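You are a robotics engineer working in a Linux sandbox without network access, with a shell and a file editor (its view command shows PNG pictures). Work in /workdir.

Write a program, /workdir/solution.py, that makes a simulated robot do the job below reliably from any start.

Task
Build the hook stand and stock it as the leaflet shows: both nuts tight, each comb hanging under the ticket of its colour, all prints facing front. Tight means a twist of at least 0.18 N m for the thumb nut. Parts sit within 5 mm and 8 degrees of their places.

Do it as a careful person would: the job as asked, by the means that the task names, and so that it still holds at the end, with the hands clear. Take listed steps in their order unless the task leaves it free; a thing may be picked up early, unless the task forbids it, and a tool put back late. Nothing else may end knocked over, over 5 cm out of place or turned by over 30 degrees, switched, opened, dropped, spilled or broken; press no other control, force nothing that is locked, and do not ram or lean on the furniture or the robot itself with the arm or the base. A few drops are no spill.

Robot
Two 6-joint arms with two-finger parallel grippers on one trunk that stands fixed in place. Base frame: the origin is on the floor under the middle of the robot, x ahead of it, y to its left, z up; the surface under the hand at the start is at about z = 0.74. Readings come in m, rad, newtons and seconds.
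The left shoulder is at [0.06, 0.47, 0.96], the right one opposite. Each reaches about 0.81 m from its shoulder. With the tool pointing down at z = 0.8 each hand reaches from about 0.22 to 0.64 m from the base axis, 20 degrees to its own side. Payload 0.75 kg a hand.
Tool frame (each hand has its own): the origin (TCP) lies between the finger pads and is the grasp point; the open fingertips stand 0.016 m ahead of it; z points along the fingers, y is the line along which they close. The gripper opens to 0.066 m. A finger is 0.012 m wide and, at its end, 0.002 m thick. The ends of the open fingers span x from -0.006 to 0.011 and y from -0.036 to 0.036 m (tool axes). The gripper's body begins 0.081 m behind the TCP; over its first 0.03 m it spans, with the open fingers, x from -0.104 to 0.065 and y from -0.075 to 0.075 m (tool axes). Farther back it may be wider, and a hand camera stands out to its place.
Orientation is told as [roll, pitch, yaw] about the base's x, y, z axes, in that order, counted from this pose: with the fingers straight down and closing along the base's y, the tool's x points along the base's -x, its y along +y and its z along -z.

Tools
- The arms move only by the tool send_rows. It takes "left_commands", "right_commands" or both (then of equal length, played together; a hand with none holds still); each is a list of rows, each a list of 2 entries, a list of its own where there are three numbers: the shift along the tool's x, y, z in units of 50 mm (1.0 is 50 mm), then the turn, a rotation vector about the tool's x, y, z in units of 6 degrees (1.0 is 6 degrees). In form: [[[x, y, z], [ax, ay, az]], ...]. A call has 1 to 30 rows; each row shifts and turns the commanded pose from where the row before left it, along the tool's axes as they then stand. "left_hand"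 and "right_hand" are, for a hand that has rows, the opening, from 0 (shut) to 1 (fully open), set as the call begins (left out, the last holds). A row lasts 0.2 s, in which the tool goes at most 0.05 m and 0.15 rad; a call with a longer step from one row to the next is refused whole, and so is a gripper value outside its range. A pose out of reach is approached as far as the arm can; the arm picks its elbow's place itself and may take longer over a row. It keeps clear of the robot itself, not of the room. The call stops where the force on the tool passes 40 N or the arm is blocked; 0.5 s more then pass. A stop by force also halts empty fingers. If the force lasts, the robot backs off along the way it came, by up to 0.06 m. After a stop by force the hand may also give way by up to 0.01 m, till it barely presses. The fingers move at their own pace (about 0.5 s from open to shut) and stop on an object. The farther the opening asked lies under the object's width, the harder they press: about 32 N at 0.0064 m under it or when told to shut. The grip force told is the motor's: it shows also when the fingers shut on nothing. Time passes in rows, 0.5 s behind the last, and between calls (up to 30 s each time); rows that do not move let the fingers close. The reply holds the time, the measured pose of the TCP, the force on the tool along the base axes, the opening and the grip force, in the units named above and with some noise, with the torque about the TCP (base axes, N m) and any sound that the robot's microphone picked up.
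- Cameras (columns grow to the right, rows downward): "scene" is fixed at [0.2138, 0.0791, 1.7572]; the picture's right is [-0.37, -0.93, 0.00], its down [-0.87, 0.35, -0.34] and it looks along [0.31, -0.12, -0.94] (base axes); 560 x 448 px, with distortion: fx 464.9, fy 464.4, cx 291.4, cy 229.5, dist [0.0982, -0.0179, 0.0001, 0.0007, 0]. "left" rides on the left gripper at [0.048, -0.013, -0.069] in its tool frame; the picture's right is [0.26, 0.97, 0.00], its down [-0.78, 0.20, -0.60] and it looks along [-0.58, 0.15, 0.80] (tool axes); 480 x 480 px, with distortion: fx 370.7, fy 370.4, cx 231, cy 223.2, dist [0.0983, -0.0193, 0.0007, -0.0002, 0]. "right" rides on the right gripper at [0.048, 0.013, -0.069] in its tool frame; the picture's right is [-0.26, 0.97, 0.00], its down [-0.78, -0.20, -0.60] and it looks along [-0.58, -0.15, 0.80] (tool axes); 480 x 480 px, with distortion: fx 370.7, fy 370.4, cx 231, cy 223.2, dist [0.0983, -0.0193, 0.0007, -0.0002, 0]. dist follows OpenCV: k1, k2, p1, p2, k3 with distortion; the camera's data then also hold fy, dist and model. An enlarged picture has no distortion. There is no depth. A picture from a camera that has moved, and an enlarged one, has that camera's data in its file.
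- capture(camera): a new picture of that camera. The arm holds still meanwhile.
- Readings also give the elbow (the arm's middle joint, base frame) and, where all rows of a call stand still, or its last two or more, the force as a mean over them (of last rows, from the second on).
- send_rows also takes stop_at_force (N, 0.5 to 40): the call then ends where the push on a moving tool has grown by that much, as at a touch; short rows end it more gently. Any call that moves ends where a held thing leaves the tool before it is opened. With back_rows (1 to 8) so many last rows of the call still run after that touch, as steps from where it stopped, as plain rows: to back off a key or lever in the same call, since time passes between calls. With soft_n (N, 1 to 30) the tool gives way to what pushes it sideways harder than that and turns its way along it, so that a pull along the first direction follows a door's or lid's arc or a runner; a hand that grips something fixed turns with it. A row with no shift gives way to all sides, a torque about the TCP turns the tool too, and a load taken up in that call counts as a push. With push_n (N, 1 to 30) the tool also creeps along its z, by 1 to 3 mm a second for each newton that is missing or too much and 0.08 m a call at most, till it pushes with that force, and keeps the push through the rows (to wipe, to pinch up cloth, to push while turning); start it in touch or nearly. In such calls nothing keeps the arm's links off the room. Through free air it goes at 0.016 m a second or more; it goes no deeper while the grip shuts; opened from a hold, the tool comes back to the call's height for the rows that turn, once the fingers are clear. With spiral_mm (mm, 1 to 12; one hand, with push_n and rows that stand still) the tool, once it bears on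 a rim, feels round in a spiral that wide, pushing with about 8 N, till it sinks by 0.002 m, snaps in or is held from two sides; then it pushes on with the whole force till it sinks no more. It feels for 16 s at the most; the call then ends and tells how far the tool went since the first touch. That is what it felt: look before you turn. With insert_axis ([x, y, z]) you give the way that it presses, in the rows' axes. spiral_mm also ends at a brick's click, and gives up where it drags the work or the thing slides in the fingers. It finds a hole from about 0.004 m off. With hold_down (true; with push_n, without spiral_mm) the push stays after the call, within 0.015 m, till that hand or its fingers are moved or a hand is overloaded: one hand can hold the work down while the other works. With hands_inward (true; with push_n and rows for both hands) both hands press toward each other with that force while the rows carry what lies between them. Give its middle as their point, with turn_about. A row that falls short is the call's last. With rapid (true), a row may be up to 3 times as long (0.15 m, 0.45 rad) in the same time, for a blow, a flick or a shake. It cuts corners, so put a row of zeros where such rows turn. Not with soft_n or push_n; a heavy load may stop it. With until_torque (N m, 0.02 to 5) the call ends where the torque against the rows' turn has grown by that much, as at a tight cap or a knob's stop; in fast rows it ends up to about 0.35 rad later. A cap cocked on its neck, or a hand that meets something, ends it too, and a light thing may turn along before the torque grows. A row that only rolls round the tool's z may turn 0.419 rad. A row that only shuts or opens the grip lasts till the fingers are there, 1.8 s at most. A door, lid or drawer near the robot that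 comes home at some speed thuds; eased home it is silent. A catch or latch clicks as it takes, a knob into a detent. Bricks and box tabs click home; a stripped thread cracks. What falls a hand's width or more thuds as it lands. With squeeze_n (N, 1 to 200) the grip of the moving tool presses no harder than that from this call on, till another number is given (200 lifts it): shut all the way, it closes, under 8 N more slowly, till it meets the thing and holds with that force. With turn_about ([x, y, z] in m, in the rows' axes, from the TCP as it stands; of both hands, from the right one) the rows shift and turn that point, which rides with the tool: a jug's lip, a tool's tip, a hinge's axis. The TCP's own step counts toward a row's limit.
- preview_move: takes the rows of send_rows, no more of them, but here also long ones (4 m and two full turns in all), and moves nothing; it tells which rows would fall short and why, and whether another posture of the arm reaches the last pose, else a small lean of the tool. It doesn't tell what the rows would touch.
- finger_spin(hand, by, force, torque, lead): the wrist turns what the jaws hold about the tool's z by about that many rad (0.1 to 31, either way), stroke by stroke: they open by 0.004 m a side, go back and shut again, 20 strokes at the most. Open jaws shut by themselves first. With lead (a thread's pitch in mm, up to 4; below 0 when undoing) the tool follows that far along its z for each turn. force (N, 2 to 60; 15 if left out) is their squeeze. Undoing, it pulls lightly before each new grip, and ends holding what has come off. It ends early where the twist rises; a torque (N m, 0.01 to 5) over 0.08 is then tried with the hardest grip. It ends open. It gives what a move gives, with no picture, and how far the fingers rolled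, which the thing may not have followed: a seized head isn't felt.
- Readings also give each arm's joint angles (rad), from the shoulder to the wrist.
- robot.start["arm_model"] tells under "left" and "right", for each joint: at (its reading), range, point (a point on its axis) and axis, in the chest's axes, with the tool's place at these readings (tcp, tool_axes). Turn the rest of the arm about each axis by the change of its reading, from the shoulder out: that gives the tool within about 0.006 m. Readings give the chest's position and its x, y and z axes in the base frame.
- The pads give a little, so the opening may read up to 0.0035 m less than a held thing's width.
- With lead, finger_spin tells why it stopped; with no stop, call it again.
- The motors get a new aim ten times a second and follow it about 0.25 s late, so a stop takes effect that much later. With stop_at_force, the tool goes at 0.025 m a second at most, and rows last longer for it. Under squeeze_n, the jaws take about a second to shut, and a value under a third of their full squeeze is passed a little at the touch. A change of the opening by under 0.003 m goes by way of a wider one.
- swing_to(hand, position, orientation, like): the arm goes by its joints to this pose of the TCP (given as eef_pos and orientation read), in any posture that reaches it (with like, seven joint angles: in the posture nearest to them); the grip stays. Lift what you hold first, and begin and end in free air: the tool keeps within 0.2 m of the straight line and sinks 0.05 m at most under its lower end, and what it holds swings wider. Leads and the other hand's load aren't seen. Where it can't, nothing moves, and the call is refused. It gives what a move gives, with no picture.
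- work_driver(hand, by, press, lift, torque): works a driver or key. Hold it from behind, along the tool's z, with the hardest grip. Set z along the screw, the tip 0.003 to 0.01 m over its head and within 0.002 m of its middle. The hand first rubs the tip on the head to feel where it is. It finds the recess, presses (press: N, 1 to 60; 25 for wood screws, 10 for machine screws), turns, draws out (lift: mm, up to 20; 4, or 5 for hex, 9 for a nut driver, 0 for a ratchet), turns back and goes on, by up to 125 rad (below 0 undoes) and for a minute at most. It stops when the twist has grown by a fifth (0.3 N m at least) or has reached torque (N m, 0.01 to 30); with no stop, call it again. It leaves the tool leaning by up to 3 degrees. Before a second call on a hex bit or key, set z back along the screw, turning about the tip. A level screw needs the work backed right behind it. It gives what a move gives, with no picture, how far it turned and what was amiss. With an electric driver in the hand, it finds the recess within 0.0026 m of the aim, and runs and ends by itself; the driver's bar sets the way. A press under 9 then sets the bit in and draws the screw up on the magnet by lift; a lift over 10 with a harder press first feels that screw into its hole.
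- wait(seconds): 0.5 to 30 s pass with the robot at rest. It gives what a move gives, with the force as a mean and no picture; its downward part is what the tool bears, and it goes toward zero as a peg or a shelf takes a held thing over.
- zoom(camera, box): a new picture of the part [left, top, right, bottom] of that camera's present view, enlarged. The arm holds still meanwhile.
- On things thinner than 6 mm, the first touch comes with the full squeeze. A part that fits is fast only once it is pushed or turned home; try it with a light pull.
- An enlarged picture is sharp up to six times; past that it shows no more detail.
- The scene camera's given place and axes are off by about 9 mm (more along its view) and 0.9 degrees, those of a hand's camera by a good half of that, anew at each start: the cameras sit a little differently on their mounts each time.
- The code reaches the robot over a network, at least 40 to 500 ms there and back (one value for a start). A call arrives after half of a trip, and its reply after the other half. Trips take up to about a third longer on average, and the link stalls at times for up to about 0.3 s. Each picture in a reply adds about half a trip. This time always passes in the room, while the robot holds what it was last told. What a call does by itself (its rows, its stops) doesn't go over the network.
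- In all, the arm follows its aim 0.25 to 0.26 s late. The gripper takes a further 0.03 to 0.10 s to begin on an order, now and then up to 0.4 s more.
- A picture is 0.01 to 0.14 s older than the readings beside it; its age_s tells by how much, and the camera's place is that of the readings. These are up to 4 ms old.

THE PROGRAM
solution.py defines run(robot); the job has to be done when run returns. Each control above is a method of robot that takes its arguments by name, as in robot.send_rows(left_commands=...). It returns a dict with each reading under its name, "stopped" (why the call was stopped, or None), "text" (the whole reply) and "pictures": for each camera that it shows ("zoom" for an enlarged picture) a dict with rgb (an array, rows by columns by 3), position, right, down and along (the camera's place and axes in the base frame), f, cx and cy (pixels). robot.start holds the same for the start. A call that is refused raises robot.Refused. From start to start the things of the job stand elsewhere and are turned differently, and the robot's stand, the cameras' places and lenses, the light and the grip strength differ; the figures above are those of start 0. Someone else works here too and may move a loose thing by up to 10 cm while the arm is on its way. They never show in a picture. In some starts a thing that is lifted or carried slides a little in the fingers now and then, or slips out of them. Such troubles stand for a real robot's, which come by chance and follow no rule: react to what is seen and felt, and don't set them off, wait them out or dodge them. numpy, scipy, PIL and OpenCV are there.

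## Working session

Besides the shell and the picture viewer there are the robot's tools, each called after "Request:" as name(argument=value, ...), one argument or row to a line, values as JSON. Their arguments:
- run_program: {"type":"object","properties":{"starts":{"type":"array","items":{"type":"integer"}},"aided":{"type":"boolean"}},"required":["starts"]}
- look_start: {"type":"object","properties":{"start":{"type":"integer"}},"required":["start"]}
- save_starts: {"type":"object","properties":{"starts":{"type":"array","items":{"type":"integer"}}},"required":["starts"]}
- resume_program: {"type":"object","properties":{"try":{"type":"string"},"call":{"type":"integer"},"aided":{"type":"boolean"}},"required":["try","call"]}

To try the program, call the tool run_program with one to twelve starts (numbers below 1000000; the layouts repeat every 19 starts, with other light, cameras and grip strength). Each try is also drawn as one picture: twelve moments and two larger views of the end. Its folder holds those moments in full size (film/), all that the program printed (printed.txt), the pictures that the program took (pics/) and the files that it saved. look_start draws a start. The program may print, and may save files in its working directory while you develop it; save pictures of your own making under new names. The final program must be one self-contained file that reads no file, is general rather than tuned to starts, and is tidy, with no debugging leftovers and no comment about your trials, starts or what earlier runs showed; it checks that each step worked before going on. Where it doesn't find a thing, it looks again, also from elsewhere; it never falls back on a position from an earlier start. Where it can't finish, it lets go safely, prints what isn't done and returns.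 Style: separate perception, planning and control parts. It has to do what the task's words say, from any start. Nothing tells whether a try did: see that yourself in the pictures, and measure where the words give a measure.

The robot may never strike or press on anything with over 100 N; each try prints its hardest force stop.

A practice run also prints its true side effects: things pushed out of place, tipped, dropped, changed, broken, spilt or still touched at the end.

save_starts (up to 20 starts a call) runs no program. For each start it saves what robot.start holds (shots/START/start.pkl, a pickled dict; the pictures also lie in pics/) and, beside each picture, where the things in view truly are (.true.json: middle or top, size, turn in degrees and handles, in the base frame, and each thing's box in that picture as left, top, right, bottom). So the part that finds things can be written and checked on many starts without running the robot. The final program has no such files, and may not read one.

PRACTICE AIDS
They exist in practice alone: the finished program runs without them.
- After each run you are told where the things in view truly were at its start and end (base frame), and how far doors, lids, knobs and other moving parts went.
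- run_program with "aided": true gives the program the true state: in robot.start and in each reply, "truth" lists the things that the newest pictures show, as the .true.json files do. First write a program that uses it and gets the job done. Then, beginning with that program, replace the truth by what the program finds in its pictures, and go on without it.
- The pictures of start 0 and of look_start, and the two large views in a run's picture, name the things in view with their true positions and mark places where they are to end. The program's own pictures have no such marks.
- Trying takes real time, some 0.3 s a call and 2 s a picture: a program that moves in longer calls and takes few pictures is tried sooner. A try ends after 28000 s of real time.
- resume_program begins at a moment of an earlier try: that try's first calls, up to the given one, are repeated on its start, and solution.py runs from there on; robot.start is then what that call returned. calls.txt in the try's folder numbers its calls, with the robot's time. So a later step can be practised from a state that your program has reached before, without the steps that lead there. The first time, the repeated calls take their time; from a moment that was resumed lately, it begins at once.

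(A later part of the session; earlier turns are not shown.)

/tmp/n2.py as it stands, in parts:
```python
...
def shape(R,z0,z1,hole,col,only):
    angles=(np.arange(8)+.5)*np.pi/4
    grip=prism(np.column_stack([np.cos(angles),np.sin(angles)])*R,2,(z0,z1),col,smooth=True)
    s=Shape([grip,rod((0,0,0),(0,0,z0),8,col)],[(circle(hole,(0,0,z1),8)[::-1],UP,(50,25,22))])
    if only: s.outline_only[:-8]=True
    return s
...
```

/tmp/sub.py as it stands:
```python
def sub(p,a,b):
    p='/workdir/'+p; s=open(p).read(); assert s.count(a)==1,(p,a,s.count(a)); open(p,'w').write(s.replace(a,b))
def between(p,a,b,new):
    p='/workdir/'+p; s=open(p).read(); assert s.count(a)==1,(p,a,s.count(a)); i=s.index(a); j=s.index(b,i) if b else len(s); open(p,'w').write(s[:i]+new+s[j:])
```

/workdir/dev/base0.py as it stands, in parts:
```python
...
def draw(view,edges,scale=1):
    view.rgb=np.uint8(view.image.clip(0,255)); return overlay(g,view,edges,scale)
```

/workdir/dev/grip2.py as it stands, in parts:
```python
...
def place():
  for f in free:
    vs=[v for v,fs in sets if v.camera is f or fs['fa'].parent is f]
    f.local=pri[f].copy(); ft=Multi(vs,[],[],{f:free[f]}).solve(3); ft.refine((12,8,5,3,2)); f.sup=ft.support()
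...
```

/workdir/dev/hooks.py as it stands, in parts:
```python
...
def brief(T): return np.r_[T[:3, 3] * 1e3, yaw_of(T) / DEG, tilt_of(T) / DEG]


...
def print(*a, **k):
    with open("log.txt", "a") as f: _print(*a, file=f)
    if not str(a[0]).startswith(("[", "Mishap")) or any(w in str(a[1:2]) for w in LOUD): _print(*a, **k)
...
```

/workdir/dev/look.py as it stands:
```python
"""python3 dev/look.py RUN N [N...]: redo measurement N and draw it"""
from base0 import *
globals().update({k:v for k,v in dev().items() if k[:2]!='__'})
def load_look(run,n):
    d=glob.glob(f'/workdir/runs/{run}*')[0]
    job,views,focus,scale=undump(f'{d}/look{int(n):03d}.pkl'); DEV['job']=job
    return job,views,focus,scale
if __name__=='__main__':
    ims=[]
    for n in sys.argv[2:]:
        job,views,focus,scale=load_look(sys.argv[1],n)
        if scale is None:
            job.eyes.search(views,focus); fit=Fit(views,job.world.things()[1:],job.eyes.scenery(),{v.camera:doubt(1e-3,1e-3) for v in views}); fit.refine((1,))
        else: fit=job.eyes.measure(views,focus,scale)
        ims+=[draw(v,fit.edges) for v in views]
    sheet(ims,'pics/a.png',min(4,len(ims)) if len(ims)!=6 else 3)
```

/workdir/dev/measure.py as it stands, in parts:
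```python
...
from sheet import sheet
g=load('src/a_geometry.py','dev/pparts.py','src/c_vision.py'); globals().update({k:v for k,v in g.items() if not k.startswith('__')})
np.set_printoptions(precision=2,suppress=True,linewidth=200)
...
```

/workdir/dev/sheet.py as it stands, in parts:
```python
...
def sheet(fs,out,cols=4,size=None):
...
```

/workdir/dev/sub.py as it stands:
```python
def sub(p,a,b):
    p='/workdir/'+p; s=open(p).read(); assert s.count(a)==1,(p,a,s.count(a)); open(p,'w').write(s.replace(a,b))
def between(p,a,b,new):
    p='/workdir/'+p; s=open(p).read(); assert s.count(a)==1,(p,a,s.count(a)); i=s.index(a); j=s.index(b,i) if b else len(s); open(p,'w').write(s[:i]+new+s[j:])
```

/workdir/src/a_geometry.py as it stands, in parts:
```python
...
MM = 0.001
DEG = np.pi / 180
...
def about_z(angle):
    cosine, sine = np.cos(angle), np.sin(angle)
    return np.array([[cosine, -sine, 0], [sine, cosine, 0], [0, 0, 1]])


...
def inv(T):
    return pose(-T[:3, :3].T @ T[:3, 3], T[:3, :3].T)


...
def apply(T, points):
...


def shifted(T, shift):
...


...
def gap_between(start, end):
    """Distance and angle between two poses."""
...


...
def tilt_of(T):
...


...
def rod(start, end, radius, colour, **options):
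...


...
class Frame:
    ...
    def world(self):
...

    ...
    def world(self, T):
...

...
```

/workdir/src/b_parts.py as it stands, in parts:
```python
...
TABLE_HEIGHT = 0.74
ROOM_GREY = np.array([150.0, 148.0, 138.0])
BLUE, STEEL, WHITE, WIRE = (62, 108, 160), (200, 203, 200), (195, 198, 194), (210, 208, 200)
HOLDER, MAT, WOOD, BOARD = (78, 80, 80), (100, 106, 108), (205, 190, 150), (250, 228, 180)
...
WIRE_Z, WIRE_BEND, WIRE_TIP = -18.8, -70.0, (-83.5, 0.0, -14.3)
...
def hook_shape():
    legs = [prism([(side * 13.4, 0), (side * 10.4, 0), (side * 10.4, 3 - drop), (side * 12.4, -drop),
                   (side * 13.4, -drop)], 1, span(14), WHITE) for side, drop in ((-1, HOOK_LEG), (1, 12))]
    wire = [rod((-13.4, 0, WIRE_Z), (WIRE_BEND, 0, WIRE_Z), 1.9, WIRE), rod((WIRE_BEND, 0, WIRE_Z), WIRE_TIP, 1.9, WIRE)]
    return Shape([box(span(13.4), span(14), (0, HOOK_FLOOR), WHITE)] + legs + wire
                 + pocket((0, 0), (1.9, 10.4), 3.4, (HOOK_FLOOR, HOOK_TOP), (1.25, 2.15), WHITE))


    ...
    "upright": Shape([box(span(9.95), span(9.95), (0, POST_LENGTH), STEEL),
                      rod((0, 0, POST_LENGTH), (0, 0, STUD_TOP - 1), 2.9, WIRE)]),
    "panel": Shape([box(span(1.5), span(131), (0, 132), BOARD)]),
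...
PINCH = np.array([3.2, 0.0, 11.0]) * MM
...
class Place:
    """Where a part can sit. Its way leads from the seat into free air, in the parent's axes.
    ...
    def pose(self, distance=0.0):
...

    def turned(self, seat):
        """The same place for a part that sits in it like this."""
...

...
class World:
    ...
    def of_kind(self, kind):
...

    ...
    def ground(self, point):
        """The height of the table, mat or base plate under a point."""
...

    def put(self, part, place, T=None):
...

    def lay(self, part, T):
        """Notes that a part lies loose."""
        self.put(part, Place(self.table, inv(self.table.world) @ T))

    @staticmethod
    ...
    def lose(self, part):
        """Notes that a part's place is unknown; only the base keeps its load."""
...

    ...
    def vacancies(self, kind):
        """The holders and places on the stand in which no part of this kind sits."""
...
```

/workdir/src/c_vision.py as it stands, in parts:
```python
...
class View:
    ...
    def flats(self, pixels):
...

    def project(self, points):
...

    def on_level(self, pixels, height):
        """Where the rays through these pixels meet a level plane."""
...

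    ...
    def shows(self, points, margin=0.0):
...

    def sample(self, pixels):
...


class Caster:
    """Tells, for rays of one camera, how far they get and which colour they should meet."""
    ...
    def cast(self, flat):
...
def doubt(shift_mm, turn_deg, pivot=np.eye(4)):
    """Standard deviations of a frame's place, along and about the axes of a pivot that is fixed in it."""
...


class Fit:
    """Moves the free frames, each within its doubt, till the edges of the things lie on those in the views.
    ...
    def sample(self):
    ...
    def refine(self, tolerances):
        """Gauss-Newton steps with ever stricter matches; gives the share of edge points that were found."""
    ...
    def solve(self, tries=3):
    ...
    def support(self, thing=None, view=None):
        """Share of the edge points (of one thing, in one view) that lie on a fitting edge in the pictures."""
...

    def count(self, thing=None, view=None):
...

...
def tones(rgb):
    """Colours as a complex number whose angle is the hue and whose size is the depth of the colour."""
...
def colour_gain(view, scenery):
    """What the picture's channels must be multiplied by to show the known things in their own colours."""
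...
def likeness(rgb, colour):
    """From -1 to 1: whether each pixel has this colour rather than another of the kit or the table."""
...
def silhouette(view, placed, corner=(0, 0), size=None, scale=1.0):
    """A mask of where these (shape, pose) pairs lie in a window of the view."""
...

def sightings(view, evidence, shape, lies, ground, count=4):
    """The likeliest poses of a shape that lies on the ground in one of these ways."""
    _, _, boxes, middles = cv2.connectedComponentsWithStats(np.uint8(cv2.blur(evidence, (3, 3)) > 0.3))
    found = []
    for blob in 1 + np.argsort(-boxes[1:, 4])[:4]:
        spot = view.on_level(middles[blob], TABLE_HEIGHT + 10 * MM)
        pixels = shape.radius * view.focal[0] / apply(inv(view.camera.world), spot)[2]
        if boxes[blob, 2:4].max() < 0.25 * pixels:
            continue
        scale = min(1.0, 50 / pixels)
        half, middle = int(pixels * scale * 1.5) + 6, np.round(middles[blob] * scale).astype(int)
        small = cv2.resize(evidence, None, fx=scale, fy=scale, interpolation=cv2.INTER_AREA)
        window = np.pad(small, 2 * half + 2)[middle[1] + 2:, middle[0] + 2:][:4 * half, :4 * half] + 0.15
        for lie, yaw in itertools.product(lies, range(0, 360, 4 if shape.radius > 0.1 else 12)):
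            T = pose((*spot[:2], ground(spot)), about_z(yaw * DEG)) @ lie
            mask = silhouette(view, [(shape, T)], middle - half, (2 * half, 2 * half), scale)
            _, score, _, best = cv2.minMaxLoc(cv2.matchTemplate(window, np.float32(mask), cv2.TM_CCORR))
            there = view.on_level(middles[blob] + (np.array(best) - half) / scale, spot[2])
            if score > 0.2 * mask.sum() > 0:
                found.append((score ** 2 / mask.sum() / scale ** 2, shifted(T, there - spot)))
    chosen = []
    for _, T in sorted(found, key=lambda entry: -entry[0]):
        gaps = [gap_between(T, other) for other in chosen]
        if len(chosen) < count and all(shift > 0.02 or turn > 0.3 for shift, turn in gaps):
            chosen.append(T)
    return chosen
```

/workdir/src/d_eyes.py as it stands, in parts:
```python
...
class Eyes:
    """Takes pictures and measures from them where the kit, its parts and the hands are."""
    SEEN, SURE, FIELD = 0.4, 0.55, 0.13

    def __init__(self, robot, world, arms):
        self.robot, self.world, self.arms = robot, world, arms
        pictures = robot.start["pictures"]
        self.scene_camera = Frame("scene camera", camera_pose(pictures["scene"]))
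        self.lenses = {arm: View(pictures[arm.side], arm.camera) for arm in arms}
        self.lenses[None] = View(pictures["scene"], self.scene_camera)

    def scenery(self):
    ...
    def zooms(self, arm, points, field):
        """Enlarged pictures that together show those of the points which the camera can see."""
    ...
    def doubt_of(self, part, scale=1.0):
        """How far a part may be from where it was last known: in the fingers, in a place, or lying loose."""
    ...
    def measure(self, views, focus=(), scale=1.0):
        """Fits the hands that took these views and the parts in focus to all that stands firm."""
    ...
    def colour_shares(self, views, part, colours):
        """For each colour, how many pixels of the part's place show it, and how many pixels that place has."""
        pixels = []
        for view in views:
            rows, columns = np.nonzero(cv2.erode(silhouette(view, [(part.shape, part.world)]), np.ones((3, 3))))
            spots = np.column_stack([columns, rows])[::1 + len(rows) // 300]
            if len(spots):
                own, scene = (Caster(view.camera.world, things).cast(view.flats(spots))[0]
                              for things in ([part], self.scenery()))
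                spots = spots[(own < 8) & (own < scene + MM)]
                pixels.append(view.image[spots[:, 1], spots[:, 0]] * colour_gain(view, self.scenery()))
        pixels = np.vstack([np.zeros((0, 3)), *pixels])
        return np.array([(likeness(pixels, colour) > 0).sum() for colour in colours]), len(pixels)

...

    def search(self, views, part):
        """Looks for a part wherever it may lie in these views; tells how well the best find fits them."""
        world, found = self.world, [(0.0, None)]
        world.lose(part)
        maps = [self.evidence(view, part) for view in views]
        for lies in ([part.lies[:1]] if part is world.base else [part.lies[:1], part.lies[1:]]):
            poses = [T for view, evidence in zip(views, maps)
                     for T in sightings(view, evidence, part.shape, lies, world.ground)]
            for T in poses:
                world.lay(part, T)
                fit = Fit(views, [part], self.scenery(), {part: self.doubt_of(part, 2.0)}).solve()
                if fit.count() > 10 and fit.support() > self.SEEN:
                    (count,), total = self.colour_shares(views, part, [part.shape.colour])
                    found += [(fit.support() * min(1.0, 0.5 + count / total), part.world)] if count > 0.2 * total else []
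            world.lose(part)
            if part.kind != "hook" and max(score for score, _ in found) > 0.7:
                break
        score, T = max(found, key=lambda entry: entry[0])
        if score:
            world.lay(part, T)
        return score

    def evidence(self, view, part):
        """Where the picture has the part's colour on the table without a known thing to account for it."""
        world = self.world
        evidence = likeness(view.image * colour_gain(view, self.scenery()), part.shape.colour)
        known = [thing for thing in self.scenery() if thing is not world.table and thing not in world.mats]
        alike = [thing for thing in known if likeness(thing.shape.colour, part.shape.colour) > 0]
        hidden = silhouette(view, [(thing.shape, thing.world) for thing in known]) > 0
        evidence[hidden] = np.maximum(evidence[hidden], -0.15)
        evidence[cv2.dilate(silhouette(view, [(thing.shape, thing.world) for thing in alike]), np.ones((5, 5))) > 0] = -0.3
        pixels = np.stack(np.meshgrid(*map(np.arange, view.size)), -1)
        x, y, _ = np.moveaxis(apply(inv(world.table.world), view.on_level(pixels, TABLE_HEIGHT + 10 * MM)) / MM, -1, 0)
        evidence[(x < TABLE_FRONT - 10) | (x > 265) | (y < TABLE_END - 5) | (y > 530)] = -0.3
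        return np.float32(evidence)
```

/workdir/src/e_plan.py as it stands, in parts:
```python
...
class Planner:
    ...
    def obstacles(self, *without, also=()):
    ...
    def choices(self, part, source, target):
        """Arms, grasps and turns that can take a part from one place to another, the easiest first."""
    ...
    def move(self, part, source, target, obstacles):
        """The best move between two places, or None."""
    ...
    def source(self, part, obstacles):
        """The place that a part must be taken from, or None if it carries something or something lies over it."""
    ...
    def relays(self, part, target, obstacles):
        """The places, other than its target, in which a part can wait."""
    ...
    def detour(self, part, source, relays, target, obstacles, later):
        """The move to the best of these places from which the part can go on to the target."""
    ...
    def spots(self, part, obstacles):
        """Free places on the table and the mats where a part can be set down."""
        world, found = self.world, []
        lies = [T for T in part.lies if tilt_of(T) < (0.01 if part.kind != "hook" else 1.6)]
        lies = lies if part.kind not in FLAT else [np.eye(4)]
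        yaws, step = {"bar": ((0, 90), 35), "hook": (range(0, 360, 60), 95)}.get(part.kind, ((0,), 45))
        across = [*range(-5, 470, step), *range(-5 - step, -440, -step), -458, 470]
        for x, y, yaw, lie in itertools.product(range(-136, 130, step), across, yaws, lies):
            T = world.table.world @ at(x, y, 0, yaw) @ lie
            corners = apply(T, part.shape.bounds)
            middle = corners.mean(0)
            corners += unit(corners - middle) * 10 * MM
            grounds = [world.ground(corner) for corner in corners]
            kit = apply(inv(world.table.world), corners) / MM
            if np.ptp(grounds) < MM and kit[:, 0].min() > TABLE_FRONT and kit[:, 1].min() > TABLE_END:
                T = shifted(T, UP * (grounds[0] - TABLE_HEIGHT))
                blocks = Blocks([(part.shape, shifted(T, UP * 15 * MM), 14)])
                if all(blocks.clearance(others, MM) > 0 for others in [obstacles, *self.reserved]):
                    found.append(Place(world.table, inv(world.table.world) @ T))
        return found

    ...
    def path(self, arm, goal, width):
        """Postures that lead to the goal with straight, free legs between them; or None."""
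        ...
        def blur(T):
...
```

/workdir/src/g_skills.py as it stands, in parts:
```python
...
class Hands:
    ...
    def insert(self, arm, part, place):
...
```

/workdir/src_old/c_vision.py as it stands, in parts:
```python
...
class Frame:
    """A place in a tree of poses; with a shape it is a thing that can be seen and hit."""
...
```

View /workdir/pics/a.png

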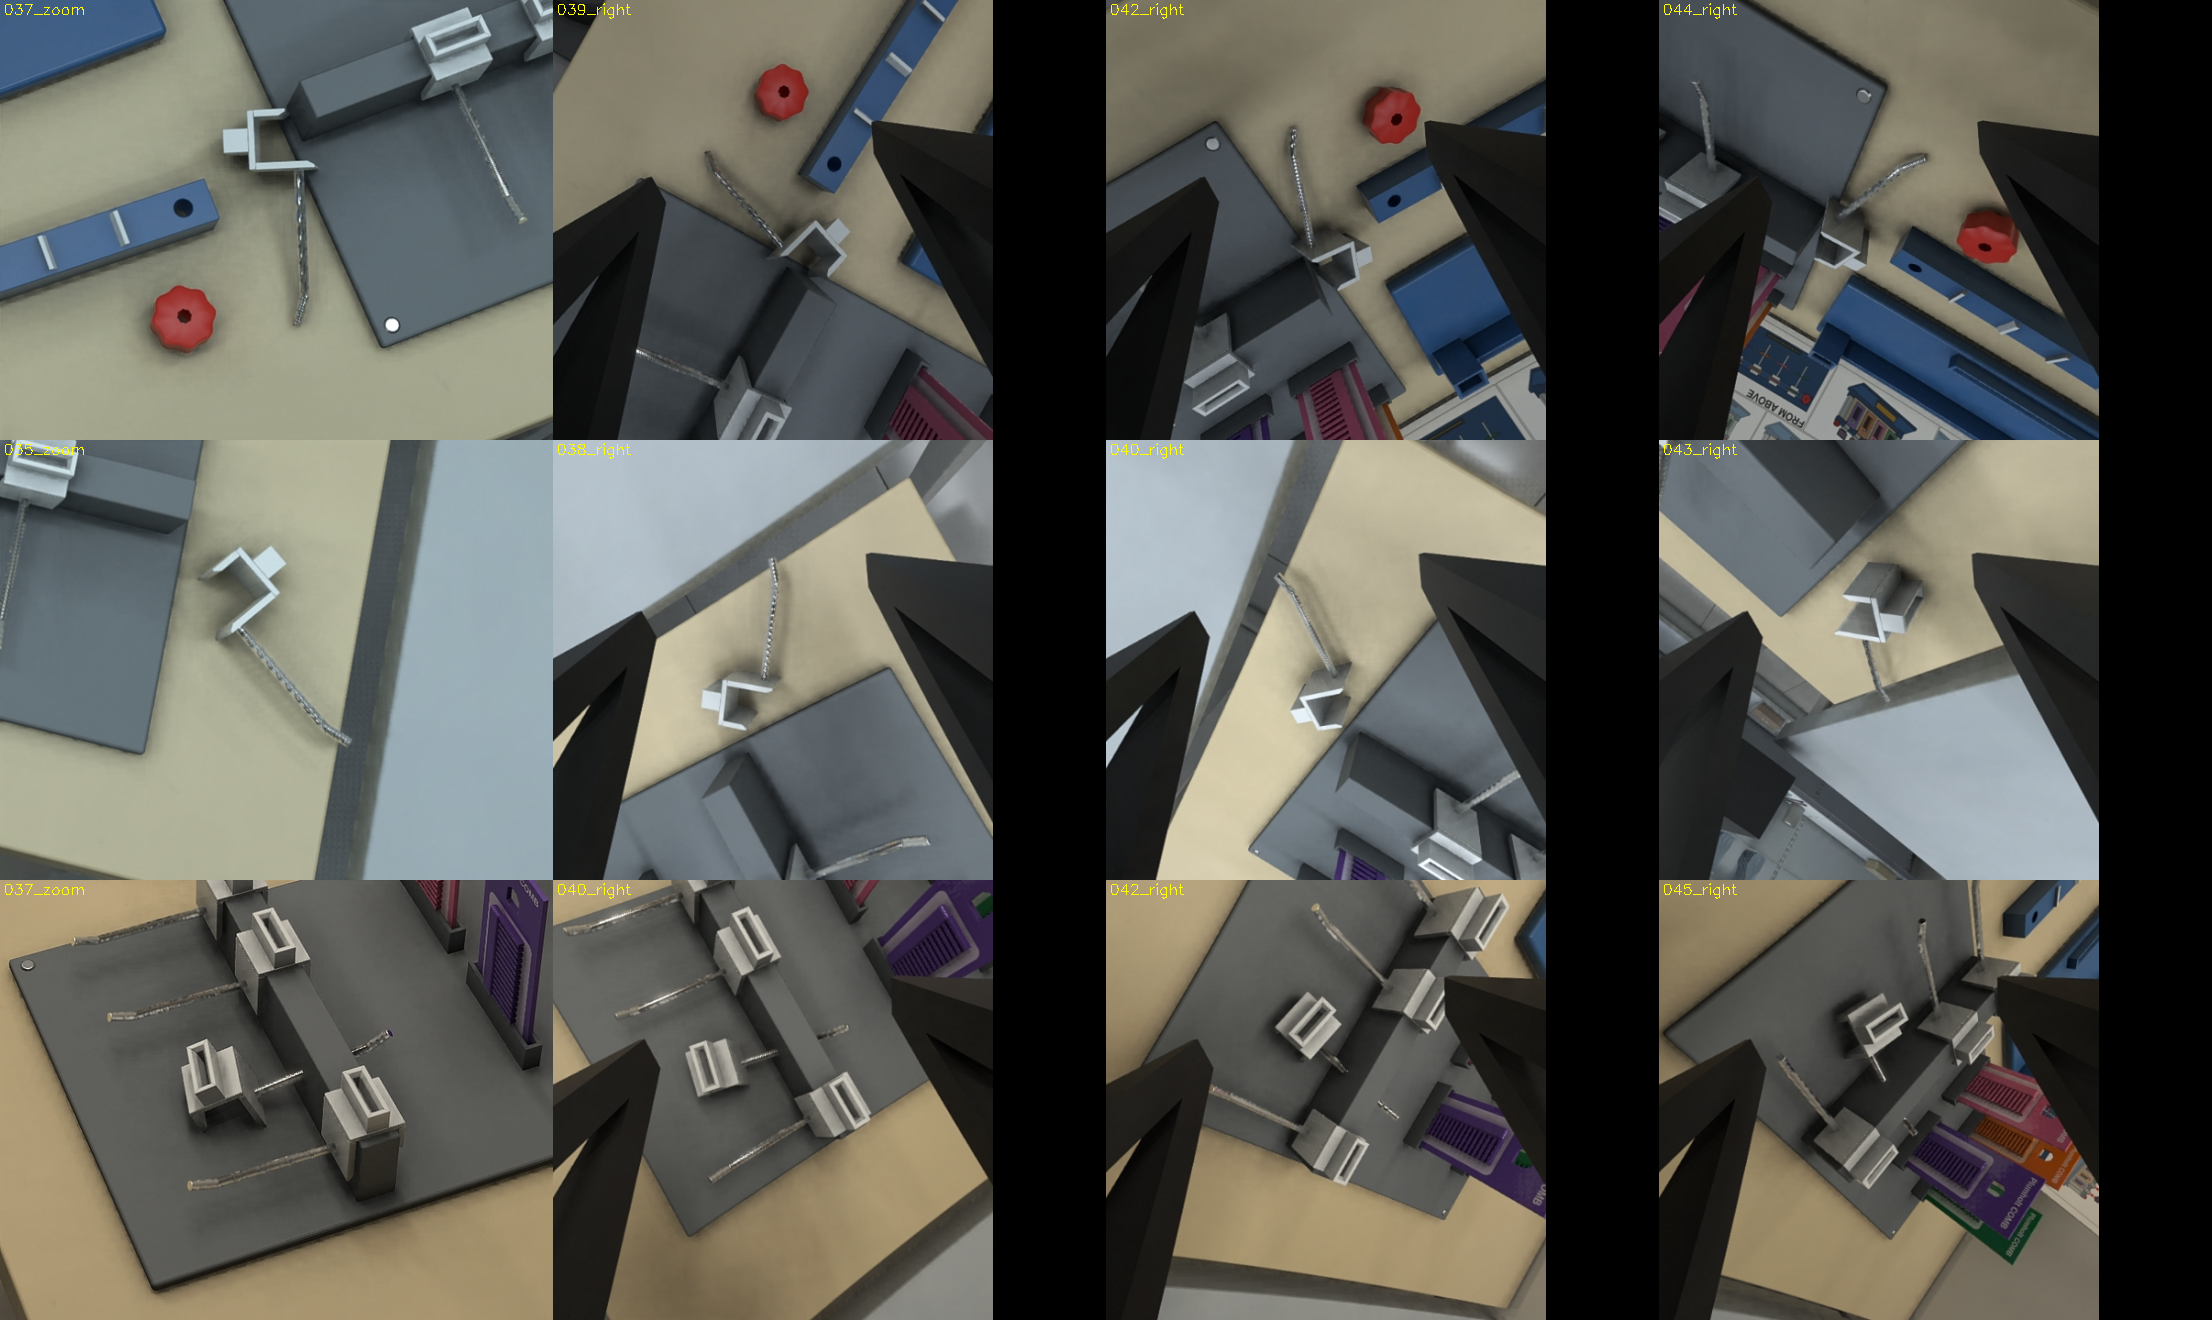

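```bash
cd /workdir && cat > dev/t_wire.py <<'E'
from look import *
import random
res=[]
for run,ns in (('029_start3',(900,901)),('029_start16',(900,902)),('029_start15',(900,)),('027',range(3,58,6)),('026',range(3,40,5))):
  for n in ns:
    job,views,focus,scale=load_look(run,n)
    if isinstance(focus,(list,tuple)): job.eyes.measure(views,focus,scale)
    for v in views:
        if v.image is None: continue
        sc=job.eyes.scenery(); gain=colour_gain(v,sc); C=Caster(v.camera.world,sc); cols=[]
        for h in job.world.of_kind('hook'):
            if not h.parent: continue
            P=apply(h.world,np.array([(x,0,WIRE_Z) for x in range(-66,-18,2)])*MM); P=P[v.shows(P,5)]
            if not len(P): continue
            px=v.project(P); d=apply(inv(v.camera.world),P)[:,2]; dd,col=C.cast(v.flats(px)); ok=np.abs(dd-d)<.004
            if ok.sum()>5: cols.append((v.sample(px[None])[0][ok]*gain).mean(0))
        if cols: res.append(np.mean(cols,0)); print(run,n,v.camera.name,np.round(res[-1]))
print(np.median(res,0))
E
python3 dev/t_wire.py | grep -v "look" | awk 'NR%2==0' | tail -40
```

```text
029_start3 900 scene camera [103. 104.  98.]
029_start3 901 right camera [162. 163. 156.]
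029_start16 900 scene camera [107. 107. 102.]
029_start16 902 right camera [133. 134. 129.]
029_start15 900 scene camera [110. 112. 105.]
027 3 scene camera [127. 178. 212.]
027 3 left camera [86. 91. 84.]
027 9 left camera [156. 157. 152.]
027 15 left camera [133. 139. 143.]
027 15 right camera [128. 135. 138.]
027 21 right camera [148. 163. 166.]
027 21 left camera [201. 196. 174.]
027 27 left camera [134. 139. 130.]
027 33 scene camera [199. 219. 214.]
027 33 left camera [111. 107. 102.]
027 39 right camera [ 91.  87. 100.]
027 51 right camera [83. 80. 74.]
027 51 left camera [96. 85. 76.]
027 57 right camera [10. 65. 34.]
026 3 scene camera [126. 128. 125.]
026 3 left camera [110. 114. 110.]
026 8 right camera [105. 105. 102.]
026 23 scene camera [126. 161. 179.]
026 28 left camera [137. 143. 138.]
026 33 right camera [83. 86. 86.]
026 38 scene camera [162. 189. 205.]
026 38 left camera [54. 65. 67.]
```

```bash
cd /workdir && cat > dev/t_fall.py <<'E'
from look import *
ims=[]
def report(p,t):
    if not p.parent: return None
    c=apply(p.world,np.array([-35.8,0,-6.9])*MM); return (c-t['centre'])*1e3, round(tilt_of(p.world)/DEG), t['tilt']
for run in sys.argv[1].split(','):
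  for n,sel in ((900,slice(0,3)),(900,slice(3,4)),(901,slice(0,1)),(902,slice(0,1)),(903,slice(0,1))):
    if not os.path.exists(glob.glob(f'/workdir/runs/029_start{run}')[0]+f'/look{n}.pkl'): continue
    job,views,t,_=load_look('029_start'+run+'/../029_start'+run+'/../029_start'+run if 0 else '029_start'+run+'/',n); views=views[sel]
    w,e=job.world,job.eyes
    p=[h for h in w.of_kind('hook') if not (h.place and h.place.depth)][0]
    t0=time.process_time(); sc=e.search(views,p); print(run,n,len(views),round(sc,2),report(p,t),round(time.process_time()-t0,1))
    f=Fit(views,[p] if p.parent else w.mats,e.scenery(),{views[-1].camera:doubt(1e-3,1e-3)}); f.refine((1,))
    v=views[-1]; c=v.project(np.array(t['centre'])); h=int(.075*v.focal[0]/apply(inv(v.camera.world),np.array(t['centre']))[2])
    ims_=[]
    for im in (draw(v,f.edges,2),cv2.resize(cv2.cvtColor(np.uint8((e.evidence(v,p)+1)*127),cv2.COLOR_GRAY2BGR),None,fx=2,fy=2)):
        im=np.pad(im,((2*h,2*h),(2*h,2*h),(0,0))); x,y=(c*2).astype(int); ims_.append(cv2.resize(im[y:y+4*h,x:x+4*h],(330,330)))
    ims.append(ims_[0] if len(sys.argv)<3 else ims_[1])
sheet(ims,'/workdir/pics/a.png',5)
E
rm -f pics/a.png; python3 dev/t_fall.py 3,15,16,35 ev | grep -v search
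```

```text
Traceback (most recent call last):
  File "/workdir/dev/t_fall.py", line 9, in <module>
    job,views,t,_=load_look('029_start'+run+'/../029_start'+run+'/../029_start'+run if 0 else '029_start'+run+'/',n); views=views[sel]
                  ~~~~~~~~~^^^^^^^^^^^^^^^^^^^^^^^^^^^^^^^^^^^^^^^^^^^^^^^^^^^^^^^^^^^^^^^^^^^^^^^^^^^^^^^^^^^^^^^^^
  File "/workdir/dev/look.py", line 6, in load_look
    job,views,focus,scale=undump(f'{d}/look{int(n):03d}.pkl'); DEV['job']=job
                          ~~~~~~^^^^^^^^^^^^^^^^^^^^^^^^^^^^^
  File "hooks", line 43, in undump
NotADirectoryError: [Errno 20] Not a directory: '/workdir/runs/029_start3/look001.pkl/look900.pkl'
```

View /workdir/pics/a.png

```text
The path /workdir/pics/a.png does not exist. Please provide a valid path.
```

```bash
cd /workdir && sed -i "s#d=glob.glob(f'/workdir/runs/{run}\*')\[0\]#d=sorted(glob.glob(f'/workdir/runs/{run}*'))[0]#" dev/look.py && sed -i "s#load_look('029_start'+run+'/../029_start'+run+'/../029_start'+run if 0 else '029_start'+run+'/',n)#load_look('029_start'+run,n)#" dev/t_fall.py && python3 dev/t_fall.py 3,15,16,35 ev | grep -v search
```

```text
3 900 3 0.0 None 12.4
3 900 1 0.0 None 2.5
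3 901 1 0.0 None 2.8
3 902 1 0.0 None 3.0
3 903 1 0.0 None 4.1
15 900 3 0.0 None 11.9
15 900 1 0.0 None 2.0
15 901 1 0.0 None 4.0
15 902 1 0.0 None 3.9
15 903 1 0.0 None 1.0
16 900 3 0.0 None 9.8
16 900 1 0.0 None 2.0
16 901 1 0.83 (array([14.27, 20.42, -0.64]), 25, 25) 2.6
16 902 1 0.0 None 1.1
16 903 1 0.0 None 4.3
35 900 3 0.75 (array([-45.69,  -8.51,  19.58]), 94, 25) 12.7
35 900 1 0.0 None 1.7
35 901 1 0.0 None 2.0
35 902 1 0.0 None 1.1
35 903 1 0.0 None 1.5
```

View /workdir/pics/a.png

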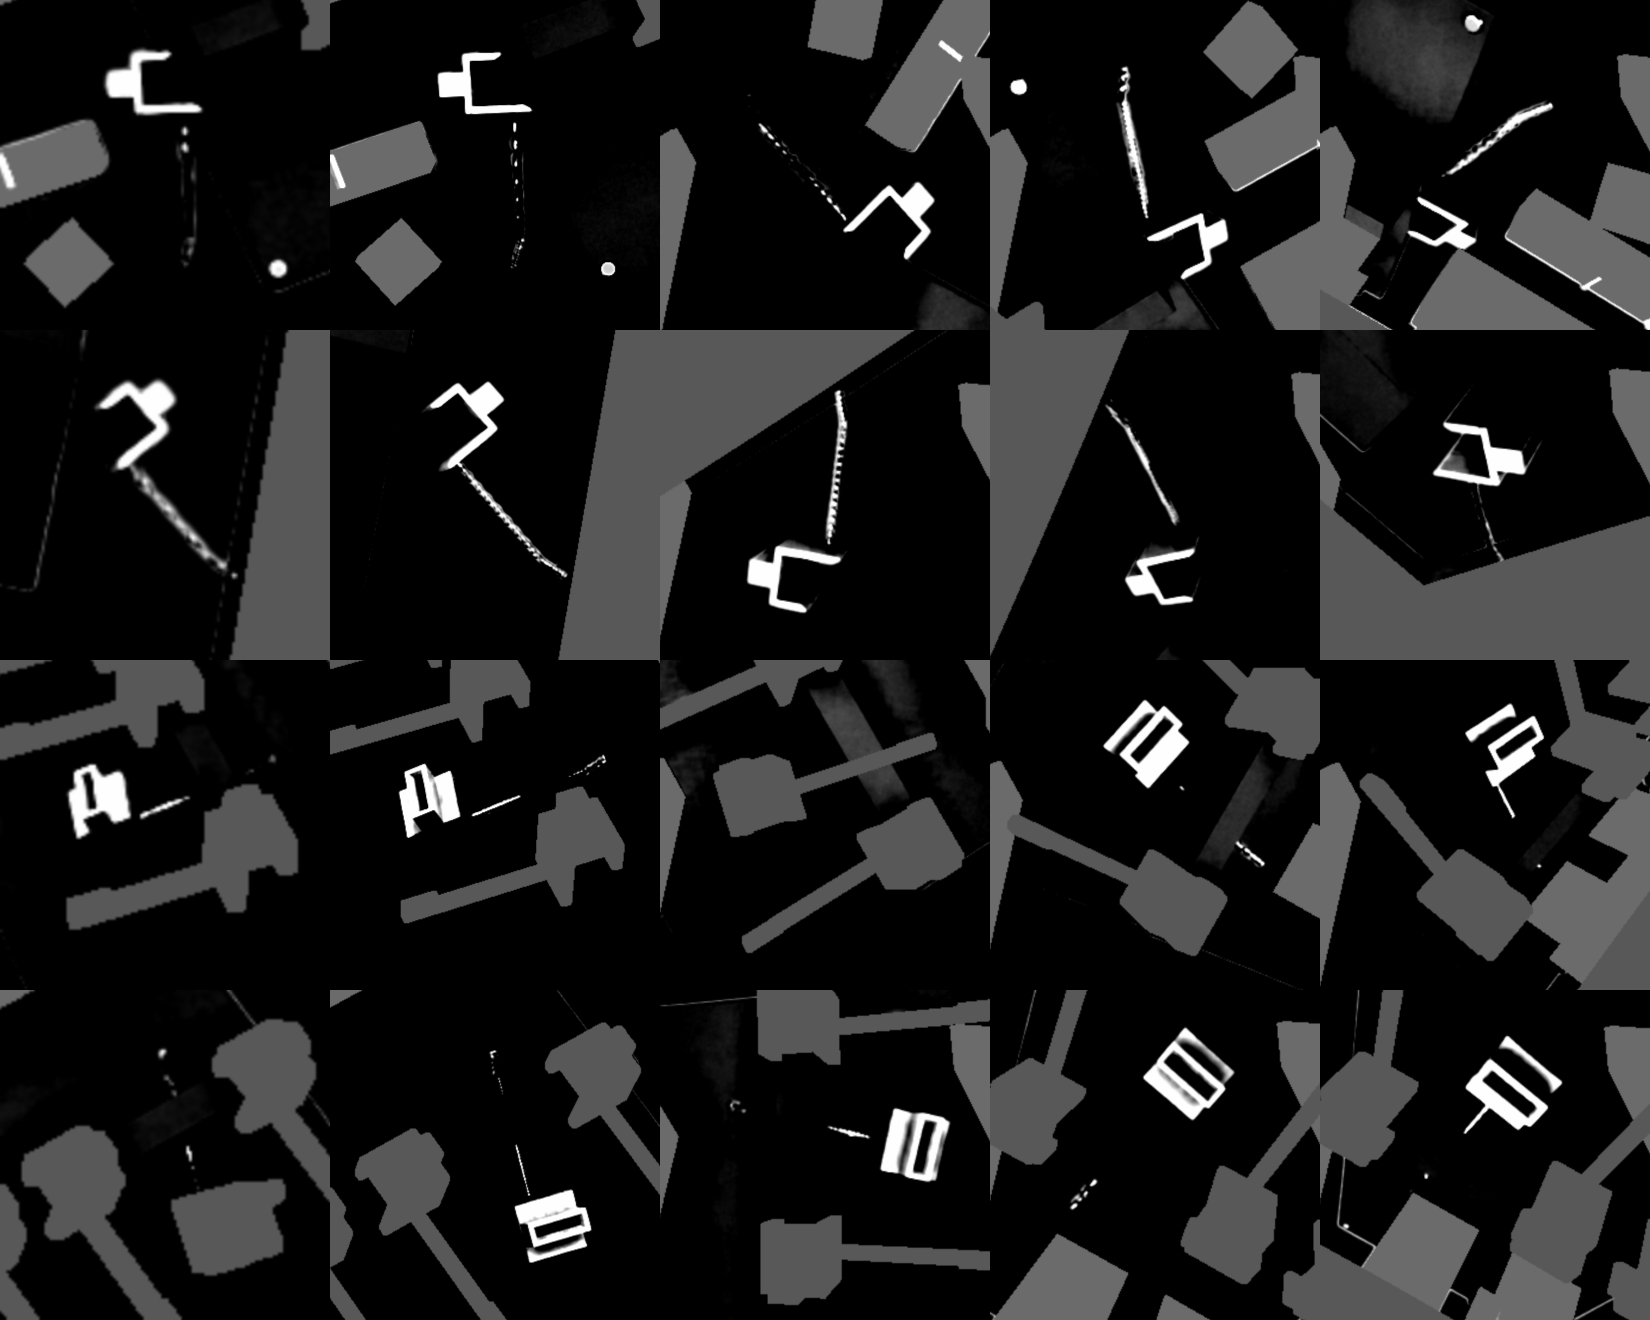

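```bash
cd /workdir && python3 - <<'E'
import sys; sys.path.insert(0,'dev')
from sub import *
between('src/c_vision.py','def sightings(',None,'''def template(view, shape, T, corner, half, scale):
    """Where a shape should show its colour in a window of the view; white shows only on the faces that are lit."""
    mask = np.float32(silhouette(view, [(shape, T)], corner, (2 * half, 2 * half), scale))
    if abs(tones(shape.colour)) < 0.1:
        rows, columns = np.nonzero(mask)
        flat = view.flats((np.column_stack([columns, rows]) + corner) / scale)
        depth, colour = Caster(view.camera.world, [Frame("", T, None, shape)]).cast(flat)
        mask[rows, columns] = (depth < 8) & (colour.mean(1) > 0.8 * np.mean(shape.colour))
    return mask


def blobs(view, evidence, shape):
    """The pixels in the middle of the largest patches of evidence that could be this shape."""
    _, _, boxes, middles = cv2.connectedComponentsWithStats(np.uint8(cv2.blur(evidence, (3, 3)) > 0.3))
    depths = apply(inv(view.camera.world), view.on_level(middles, TABLE_HEIGHT + 10 * MM))[:, 2]
    shares = boxes[:, 2:4].max(1) * depths / view.focal[0] / shape.radius
    return [middles[k] for k in 1 + np.argsort(-boxes[1:, 4])[:4] if shares[k] > 0.25]


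def sightings(view, evidence, shape, lies, ground, count=4):
    """The likeliest poses of a shape that lies on the ground in one of these ways, with their scores."""
    found = []
    for blob in blobs(view, evidence, shape):
        spot = view.on_level(blob, TABLE_HEIGHT + 10 * MM)
        pixels = shape.radius * view.focal[0] / apply(inv(view.camera.world), spot)[2]
        scale = min(1.0, 50 / pixels)
        half, middle = int(pixels * scale * 1.5) + 6, np.round(blob * scale).astype(int)
        small = cv2.resize(evidence, None, fx=scale, fy=scale, interpolation=cv2.INTER_AREA)
        window = np.pad(small, 2 * half + 2)[middle[1] + 2:, middle[0] + 2:][:4 * half, :4 * half] + 0.15
        for lie, yaw in itertools.product(lies, range(0, 360, 4 if shape.radius > 0.1 else 12)):
            T = pose((*spot[:2], ground(spot)), about_z(yaw * DEG)) @ lie
            mask = template(view, shape, T, middle - half, half, scale)
            _, score, _, best = cv2.minMaxLoc(cv2.matchTemplate(window, mask, cv2.TM_CCORR))
            there = view.on_level(blob + (np.array(best) - half) / scale, spot[2])
            if score > 0.15 * mask.sum() > 0:
                found.append((score ** 2 / mask.sum() / scale ** 2, shifted(T, there - spot)))
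    chosen = []
    for _, T in sorted(found, key=lambda entry: -entry[0]):
        gaps = [gap_between(T, other) for other in chosen]
        if len(chosen) < count and all(shift > 0.02 or turn > 0.3 for shift, turn in gaps):
            chosen.append(T)
    return chosen
''')
sub('src/b_parts.py','''    wire = [rod((-13.4, 0, WIRE_Z), (WIRE_BEND, 0, WIRE_Z), 1.9, WIRE), rod((WIRE_BEND, 0, WIRE_Z), WIRE_TIP, 1.9, WIRE)]
''','''    bend = WIRE_BEND, 0, WIRE_Z
    wire = [rod((-13.4, 0, WIRE_Z), bend, 1.9, CHROME), rod(bend, WIRE_TIP, 1.9, CHROME)]
''')
sub('src/b_parts.py','''BLUE, STEEL, WHITE, WIRE = (62, 108, 160), (200, 203, 200), (195, 198, 194), (210, 208, 200)''','''BLUE, STEEL, WHITE, CHROME = (62, 108, 160), (200, 203, 200), (195, 198, 194), (155, 155, 150)''')
sub('src/b_parts.py','''STUD_TOP - 1), 2.9, WIRE)''','''STUD_TOP - 1), 2.9, STEEL)''')
sub('dev/t_fall.py',"return (c-t['centre'])*1e3","return (c-t['centre']-(w.table.world[:3,3]-[.47+OFF[int(run)%19][0],OFF[int(run)%19][1],.74]))*1e3")
E
rm -f pics/a.png; python3 dev/t_fall.py 3,15,16,35 | grep -v search
```

```text
3 900 3 0.72 (array([-0.82,  1.68,  4.22]), 99, 104) 18.5
3 900 1 0.68 (array([0.11, 0.29, 2.17]), 103, 104) 4.0
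3 901 1 0.5 (array([ 0.96, -0.09,  1.91]), 94, 104) 4.6
3 902 1 0.33 (array([74.28, -6.48, 12.09]), 81, 104) 4.6
3 903 1 0.0 None 5.9
15 900 3 0.63 (array([-5.29,  0.04,  2.49]), 89, 90) 18.2
15 900 1 0.75 (array([-4.21, -0.49,  0.1 ]), 87, 90) 3.7
15 901 1 0.51 (array([-4.69,  0.28,  1.12]), 90, 90) 6.5
15 902 1 0.56 (array([-4.46,  0.08,  0.86]), 90, 90) 7.3
15 903 1 0.54 (array([-3.34,  1.3 ,  1.67]), 91, 90) 3.0
16 900 3 0.92 (array([-3.9 ,  2.79, -2.07]), 25, 25) 18.6
16 900 1 0.85 (array([-4.3 ,  0.84, -1.57]), 25, 25) 3.8
16 901 1 0.86 (array([-4.68,  0.29, -0.39]), 25, 25) 3.6
16 902 1 0.8 (array([-4.91,  0.16,  0.31]), 25, 25) 2.3
16 903 1 0.66 (array([-4.61,  0.81,  0.26]), 25, 25) 7.3
35 900 3 0.89 (array([ 3.4 , -1.37, -1.42]), 25, 25) 18.7
35 900 1 0.77 (array([ 3.12, -1.24, -2.11]), 25, 25) 3.3
35 901 1 0.79 (array([ 2.87, -0.24,  0.43]), 25, 25) 3.6
35 902 1 0.76 (array([ 3.19, -0.56,  0.49]), 25, 25) 2.1
35 903 1 0.66 (array([ 3.13, -0.3 ,  0.66]), 25, 25) 3.5
```

View /workdir/pics/a.png

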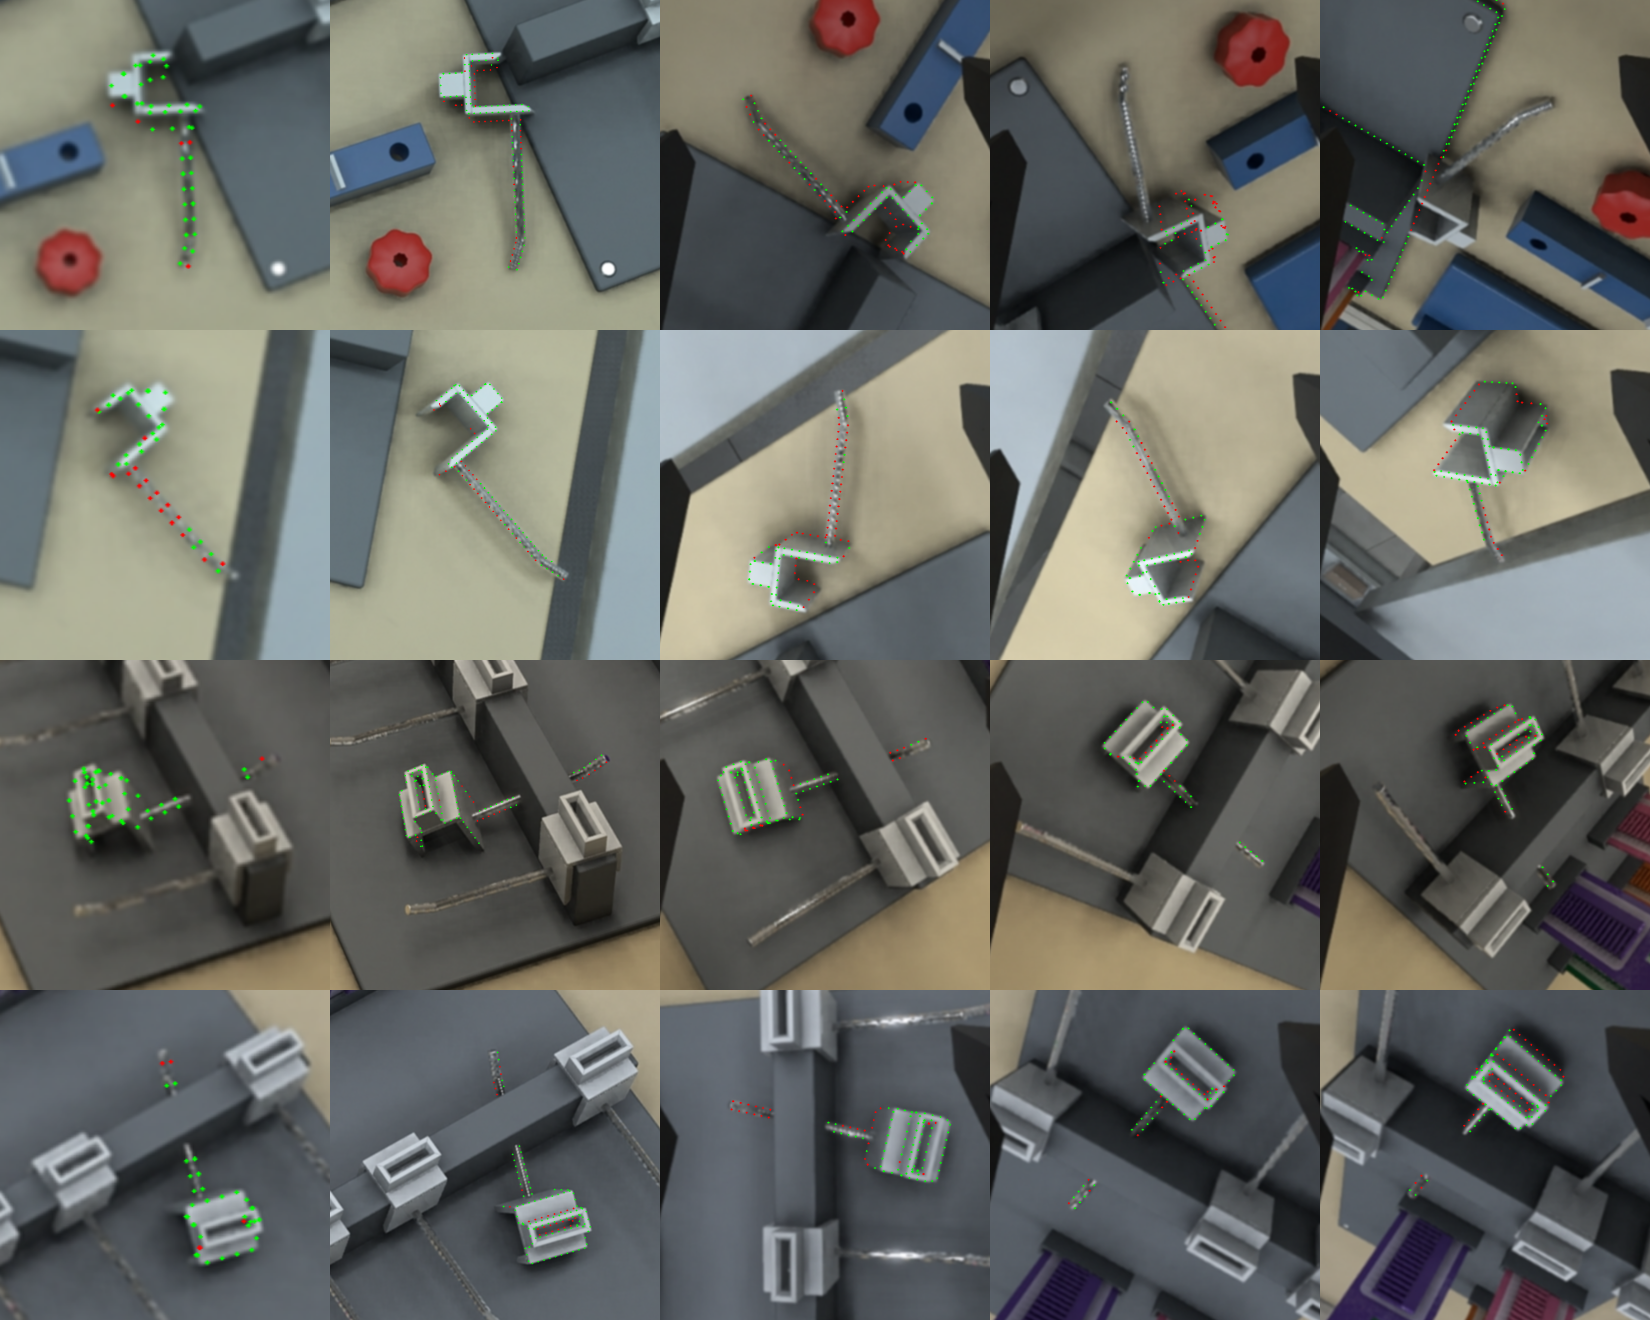

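```bash
cd /workdir && python3 - <<'E'
import sys; sys.path.insert(0,'dev')
from sub import *
sub('src/d_eyes.py','''                own, scene = (Caster(view.camera.world, things).cast(view.flats(spots))[0]
                              for things in ([part], self.scenery()))
                spots = spots[(own < 8) & (own < scene + MM)]
''','''                (own, paint), (scene, _) = (Caster(view.camera.world, things).cast(view.flats(spots))
                                            for things in ([part], self.scenery()))
                spots = spots[(own < 8) & (own < scene + MM) & (likeness(paint, part.shape.colour) > 0)]
''')
between('src/d_eyes.py','    def search(self, views, part):','    def evidence(','''    def search(self, views, part):
        """Looks for a part wherever it may sit or lie in these views; tells how well the best find fits them."""
        world, found = self.world, [(0.0, None, None)]
        world.lose(part)
        maps = [self.evidence(view, part) for view in views]

        def candidates():
            yield [place.rest or place for place in world.vacancies(part.kind)]
            for lies in [part.lies[:1]] if part is world.base else [part.lies[:1], part.lies[1:]]:
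                yield [world.spot(T) for view, evidence in zip(views, maps)
                       for T in sightings(view, evidence, part.shape, lies, world.ground)]

        for places in candidates():
            for place in places:
                world.put(part, place)
                found.append((self.likelihood(views, part), place, part.world))
            world.lose(part)
            if part.kind != "hook" and max(entry[0] for entry in found) > self.CERTAIN:
                break
        score, place, T = max(found, key=lambda entry: entry[0])
        if score:
            world.put(part, place if place.depth else world.spot(T), T)
        return score

    def likelihood(self, views, part):
        """Fits a part to the views near its place; tells from 0 to 1 how well its edges and its colour show there."""
        fit = Fit(views, [part], self.scenery(), {part: self.doubt_of(part, 2.0)}).solve()
        if fit.count() <= 10 or fit.support() < self.SEEN:
            return 0.0
        (count,), total = self.colour_shares(views, part, [part.shape.colour])
        return fit.support() * min(1.0, 0.5 + count / total) if count > 0.2 * total else 0.0

    def locate(self, views, part):
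        """Searches these views of the scene camera, and enlarges what could be the part if they leave doubt."""
        score = self.search(views, part)
        if score > self.CERTAIN or part.shape.radius > 0.1:
            return score
        self.world.lose(part)
        spots = [view.on_level(blob, TABLE_HEIGHT + 10 * MM) for group in itertools.zip_longest(
            *([(view, blob) for blob in blobs(view, self.evidence(view, part), part.shape)] for view in views))
            for view, blob in filter(None, group)]
        return self.search(views + self.zooms(None, spots[:4], max(3.5 * part.shape.radius, self.FIELD)), part)

''')
sub('src/d_eyes.py','SEEN, SURE, FIELD = 0.4, 0.55, 0.13','SEEN, SURE, CERTAIN, FIELD = 0.4, 0.55, 0.7, 0.13')
sub('src/b_parts.py','''    def lay(self, part, T):
        """Notes that a part lies loose."""
        self.put(part, Place(self.table, inv(self.table.world) @ T))
''','''    def spot(self, T):
        """The place of a part that lies loose in this pose."""
        return Place(self.table, inv(self.table.world) @ T)

    def lay(self, part, T):
        self.put(part, self.spot(T))
''')
sub('src/e_plan.py','found.append(Place(world.table, inv(world.table.world) @ T))','found.append(world.spot(T))')
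E
cat > dev/t_route.py <<'E'
from look import *
for run in sys.argv[1].split(','):
    job,views,t,_=load_look('029_start'+run,900); w,e,P=job.world,job.eyes,job.planner
    p=[h for h in w.of_kind('hook') if not (h.place and h.place.depth)][0]
    e.search(views,p); print(run,brief(p.world))
    ob=P.obstacles(p); src=P.source(p,ob); print(' source',src is not None)
    src=p.place.turned(p.local)
    for hold in w.vacancies('hook'):
        t0=time.time(); m=P.move(p,src,hold,ob)
        if m: H=p.world@m.grasp; print(' direct',m.arm.side,round(m.cost,2),apply(m.grasp,PINCH)*1e3,m.grasp[:3,2],'z',H[:3,2],(m.place.pose()@m.grasp)[:3,2],m.openings)
        else: print(' no direct',len(P.choices(p,src,hold)))
        m=P.detour(p,src,P.relays(p,hold,ob),hold,ob,ob)
        if m: H=p.world@m.grasp; print(' detour',m.arm.side,round(m.cost,2),apply(m.grasp,PINCH)*1e3,m.grasp[:3,2],'z',H[:3,2],(m.place.pose()@m.grasp)[:3,2],brief(m.place.pose()),m.openings)
        print(' ',time.time()-t0)
E
python3 dev/t_route.py 3,15,16
```

```text
[0 0s 22r]  search1 hook 0.77 [ 464.37 -288.01  758.73  -22.52  100.82] 22.9s
3 [ 464.37 -288.01  758.73  -22.52  100.82]
 source True
 no direct 24
  8.126469850540161
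[0 0s 52r]  search2 hook 0.73 [ 455.38 -499.11  754.27   51.5    85.9 ] 22.4s
15 [ 455.38 -499.11  754.27   51.5    85.9 ]
 source True
 no direct 30
  9.77279806137085
[0 0s 84r]  search3 hook 0.86 [ 385.48 -412.34  762.94  166.11   25.84] 23.9s
16 [ 385.48 -412.34  762.94  166.11   25.84]
 source False
 direct right 3.78 [0.  0.  9.5] [ 0.17  0.   -0.98] z [ 0.26 -0.07 -0.96] [ 0.17 -0.   -0.98] (np.float64(0.0456), np.float64(0.0456))
  9.201576471328735
```

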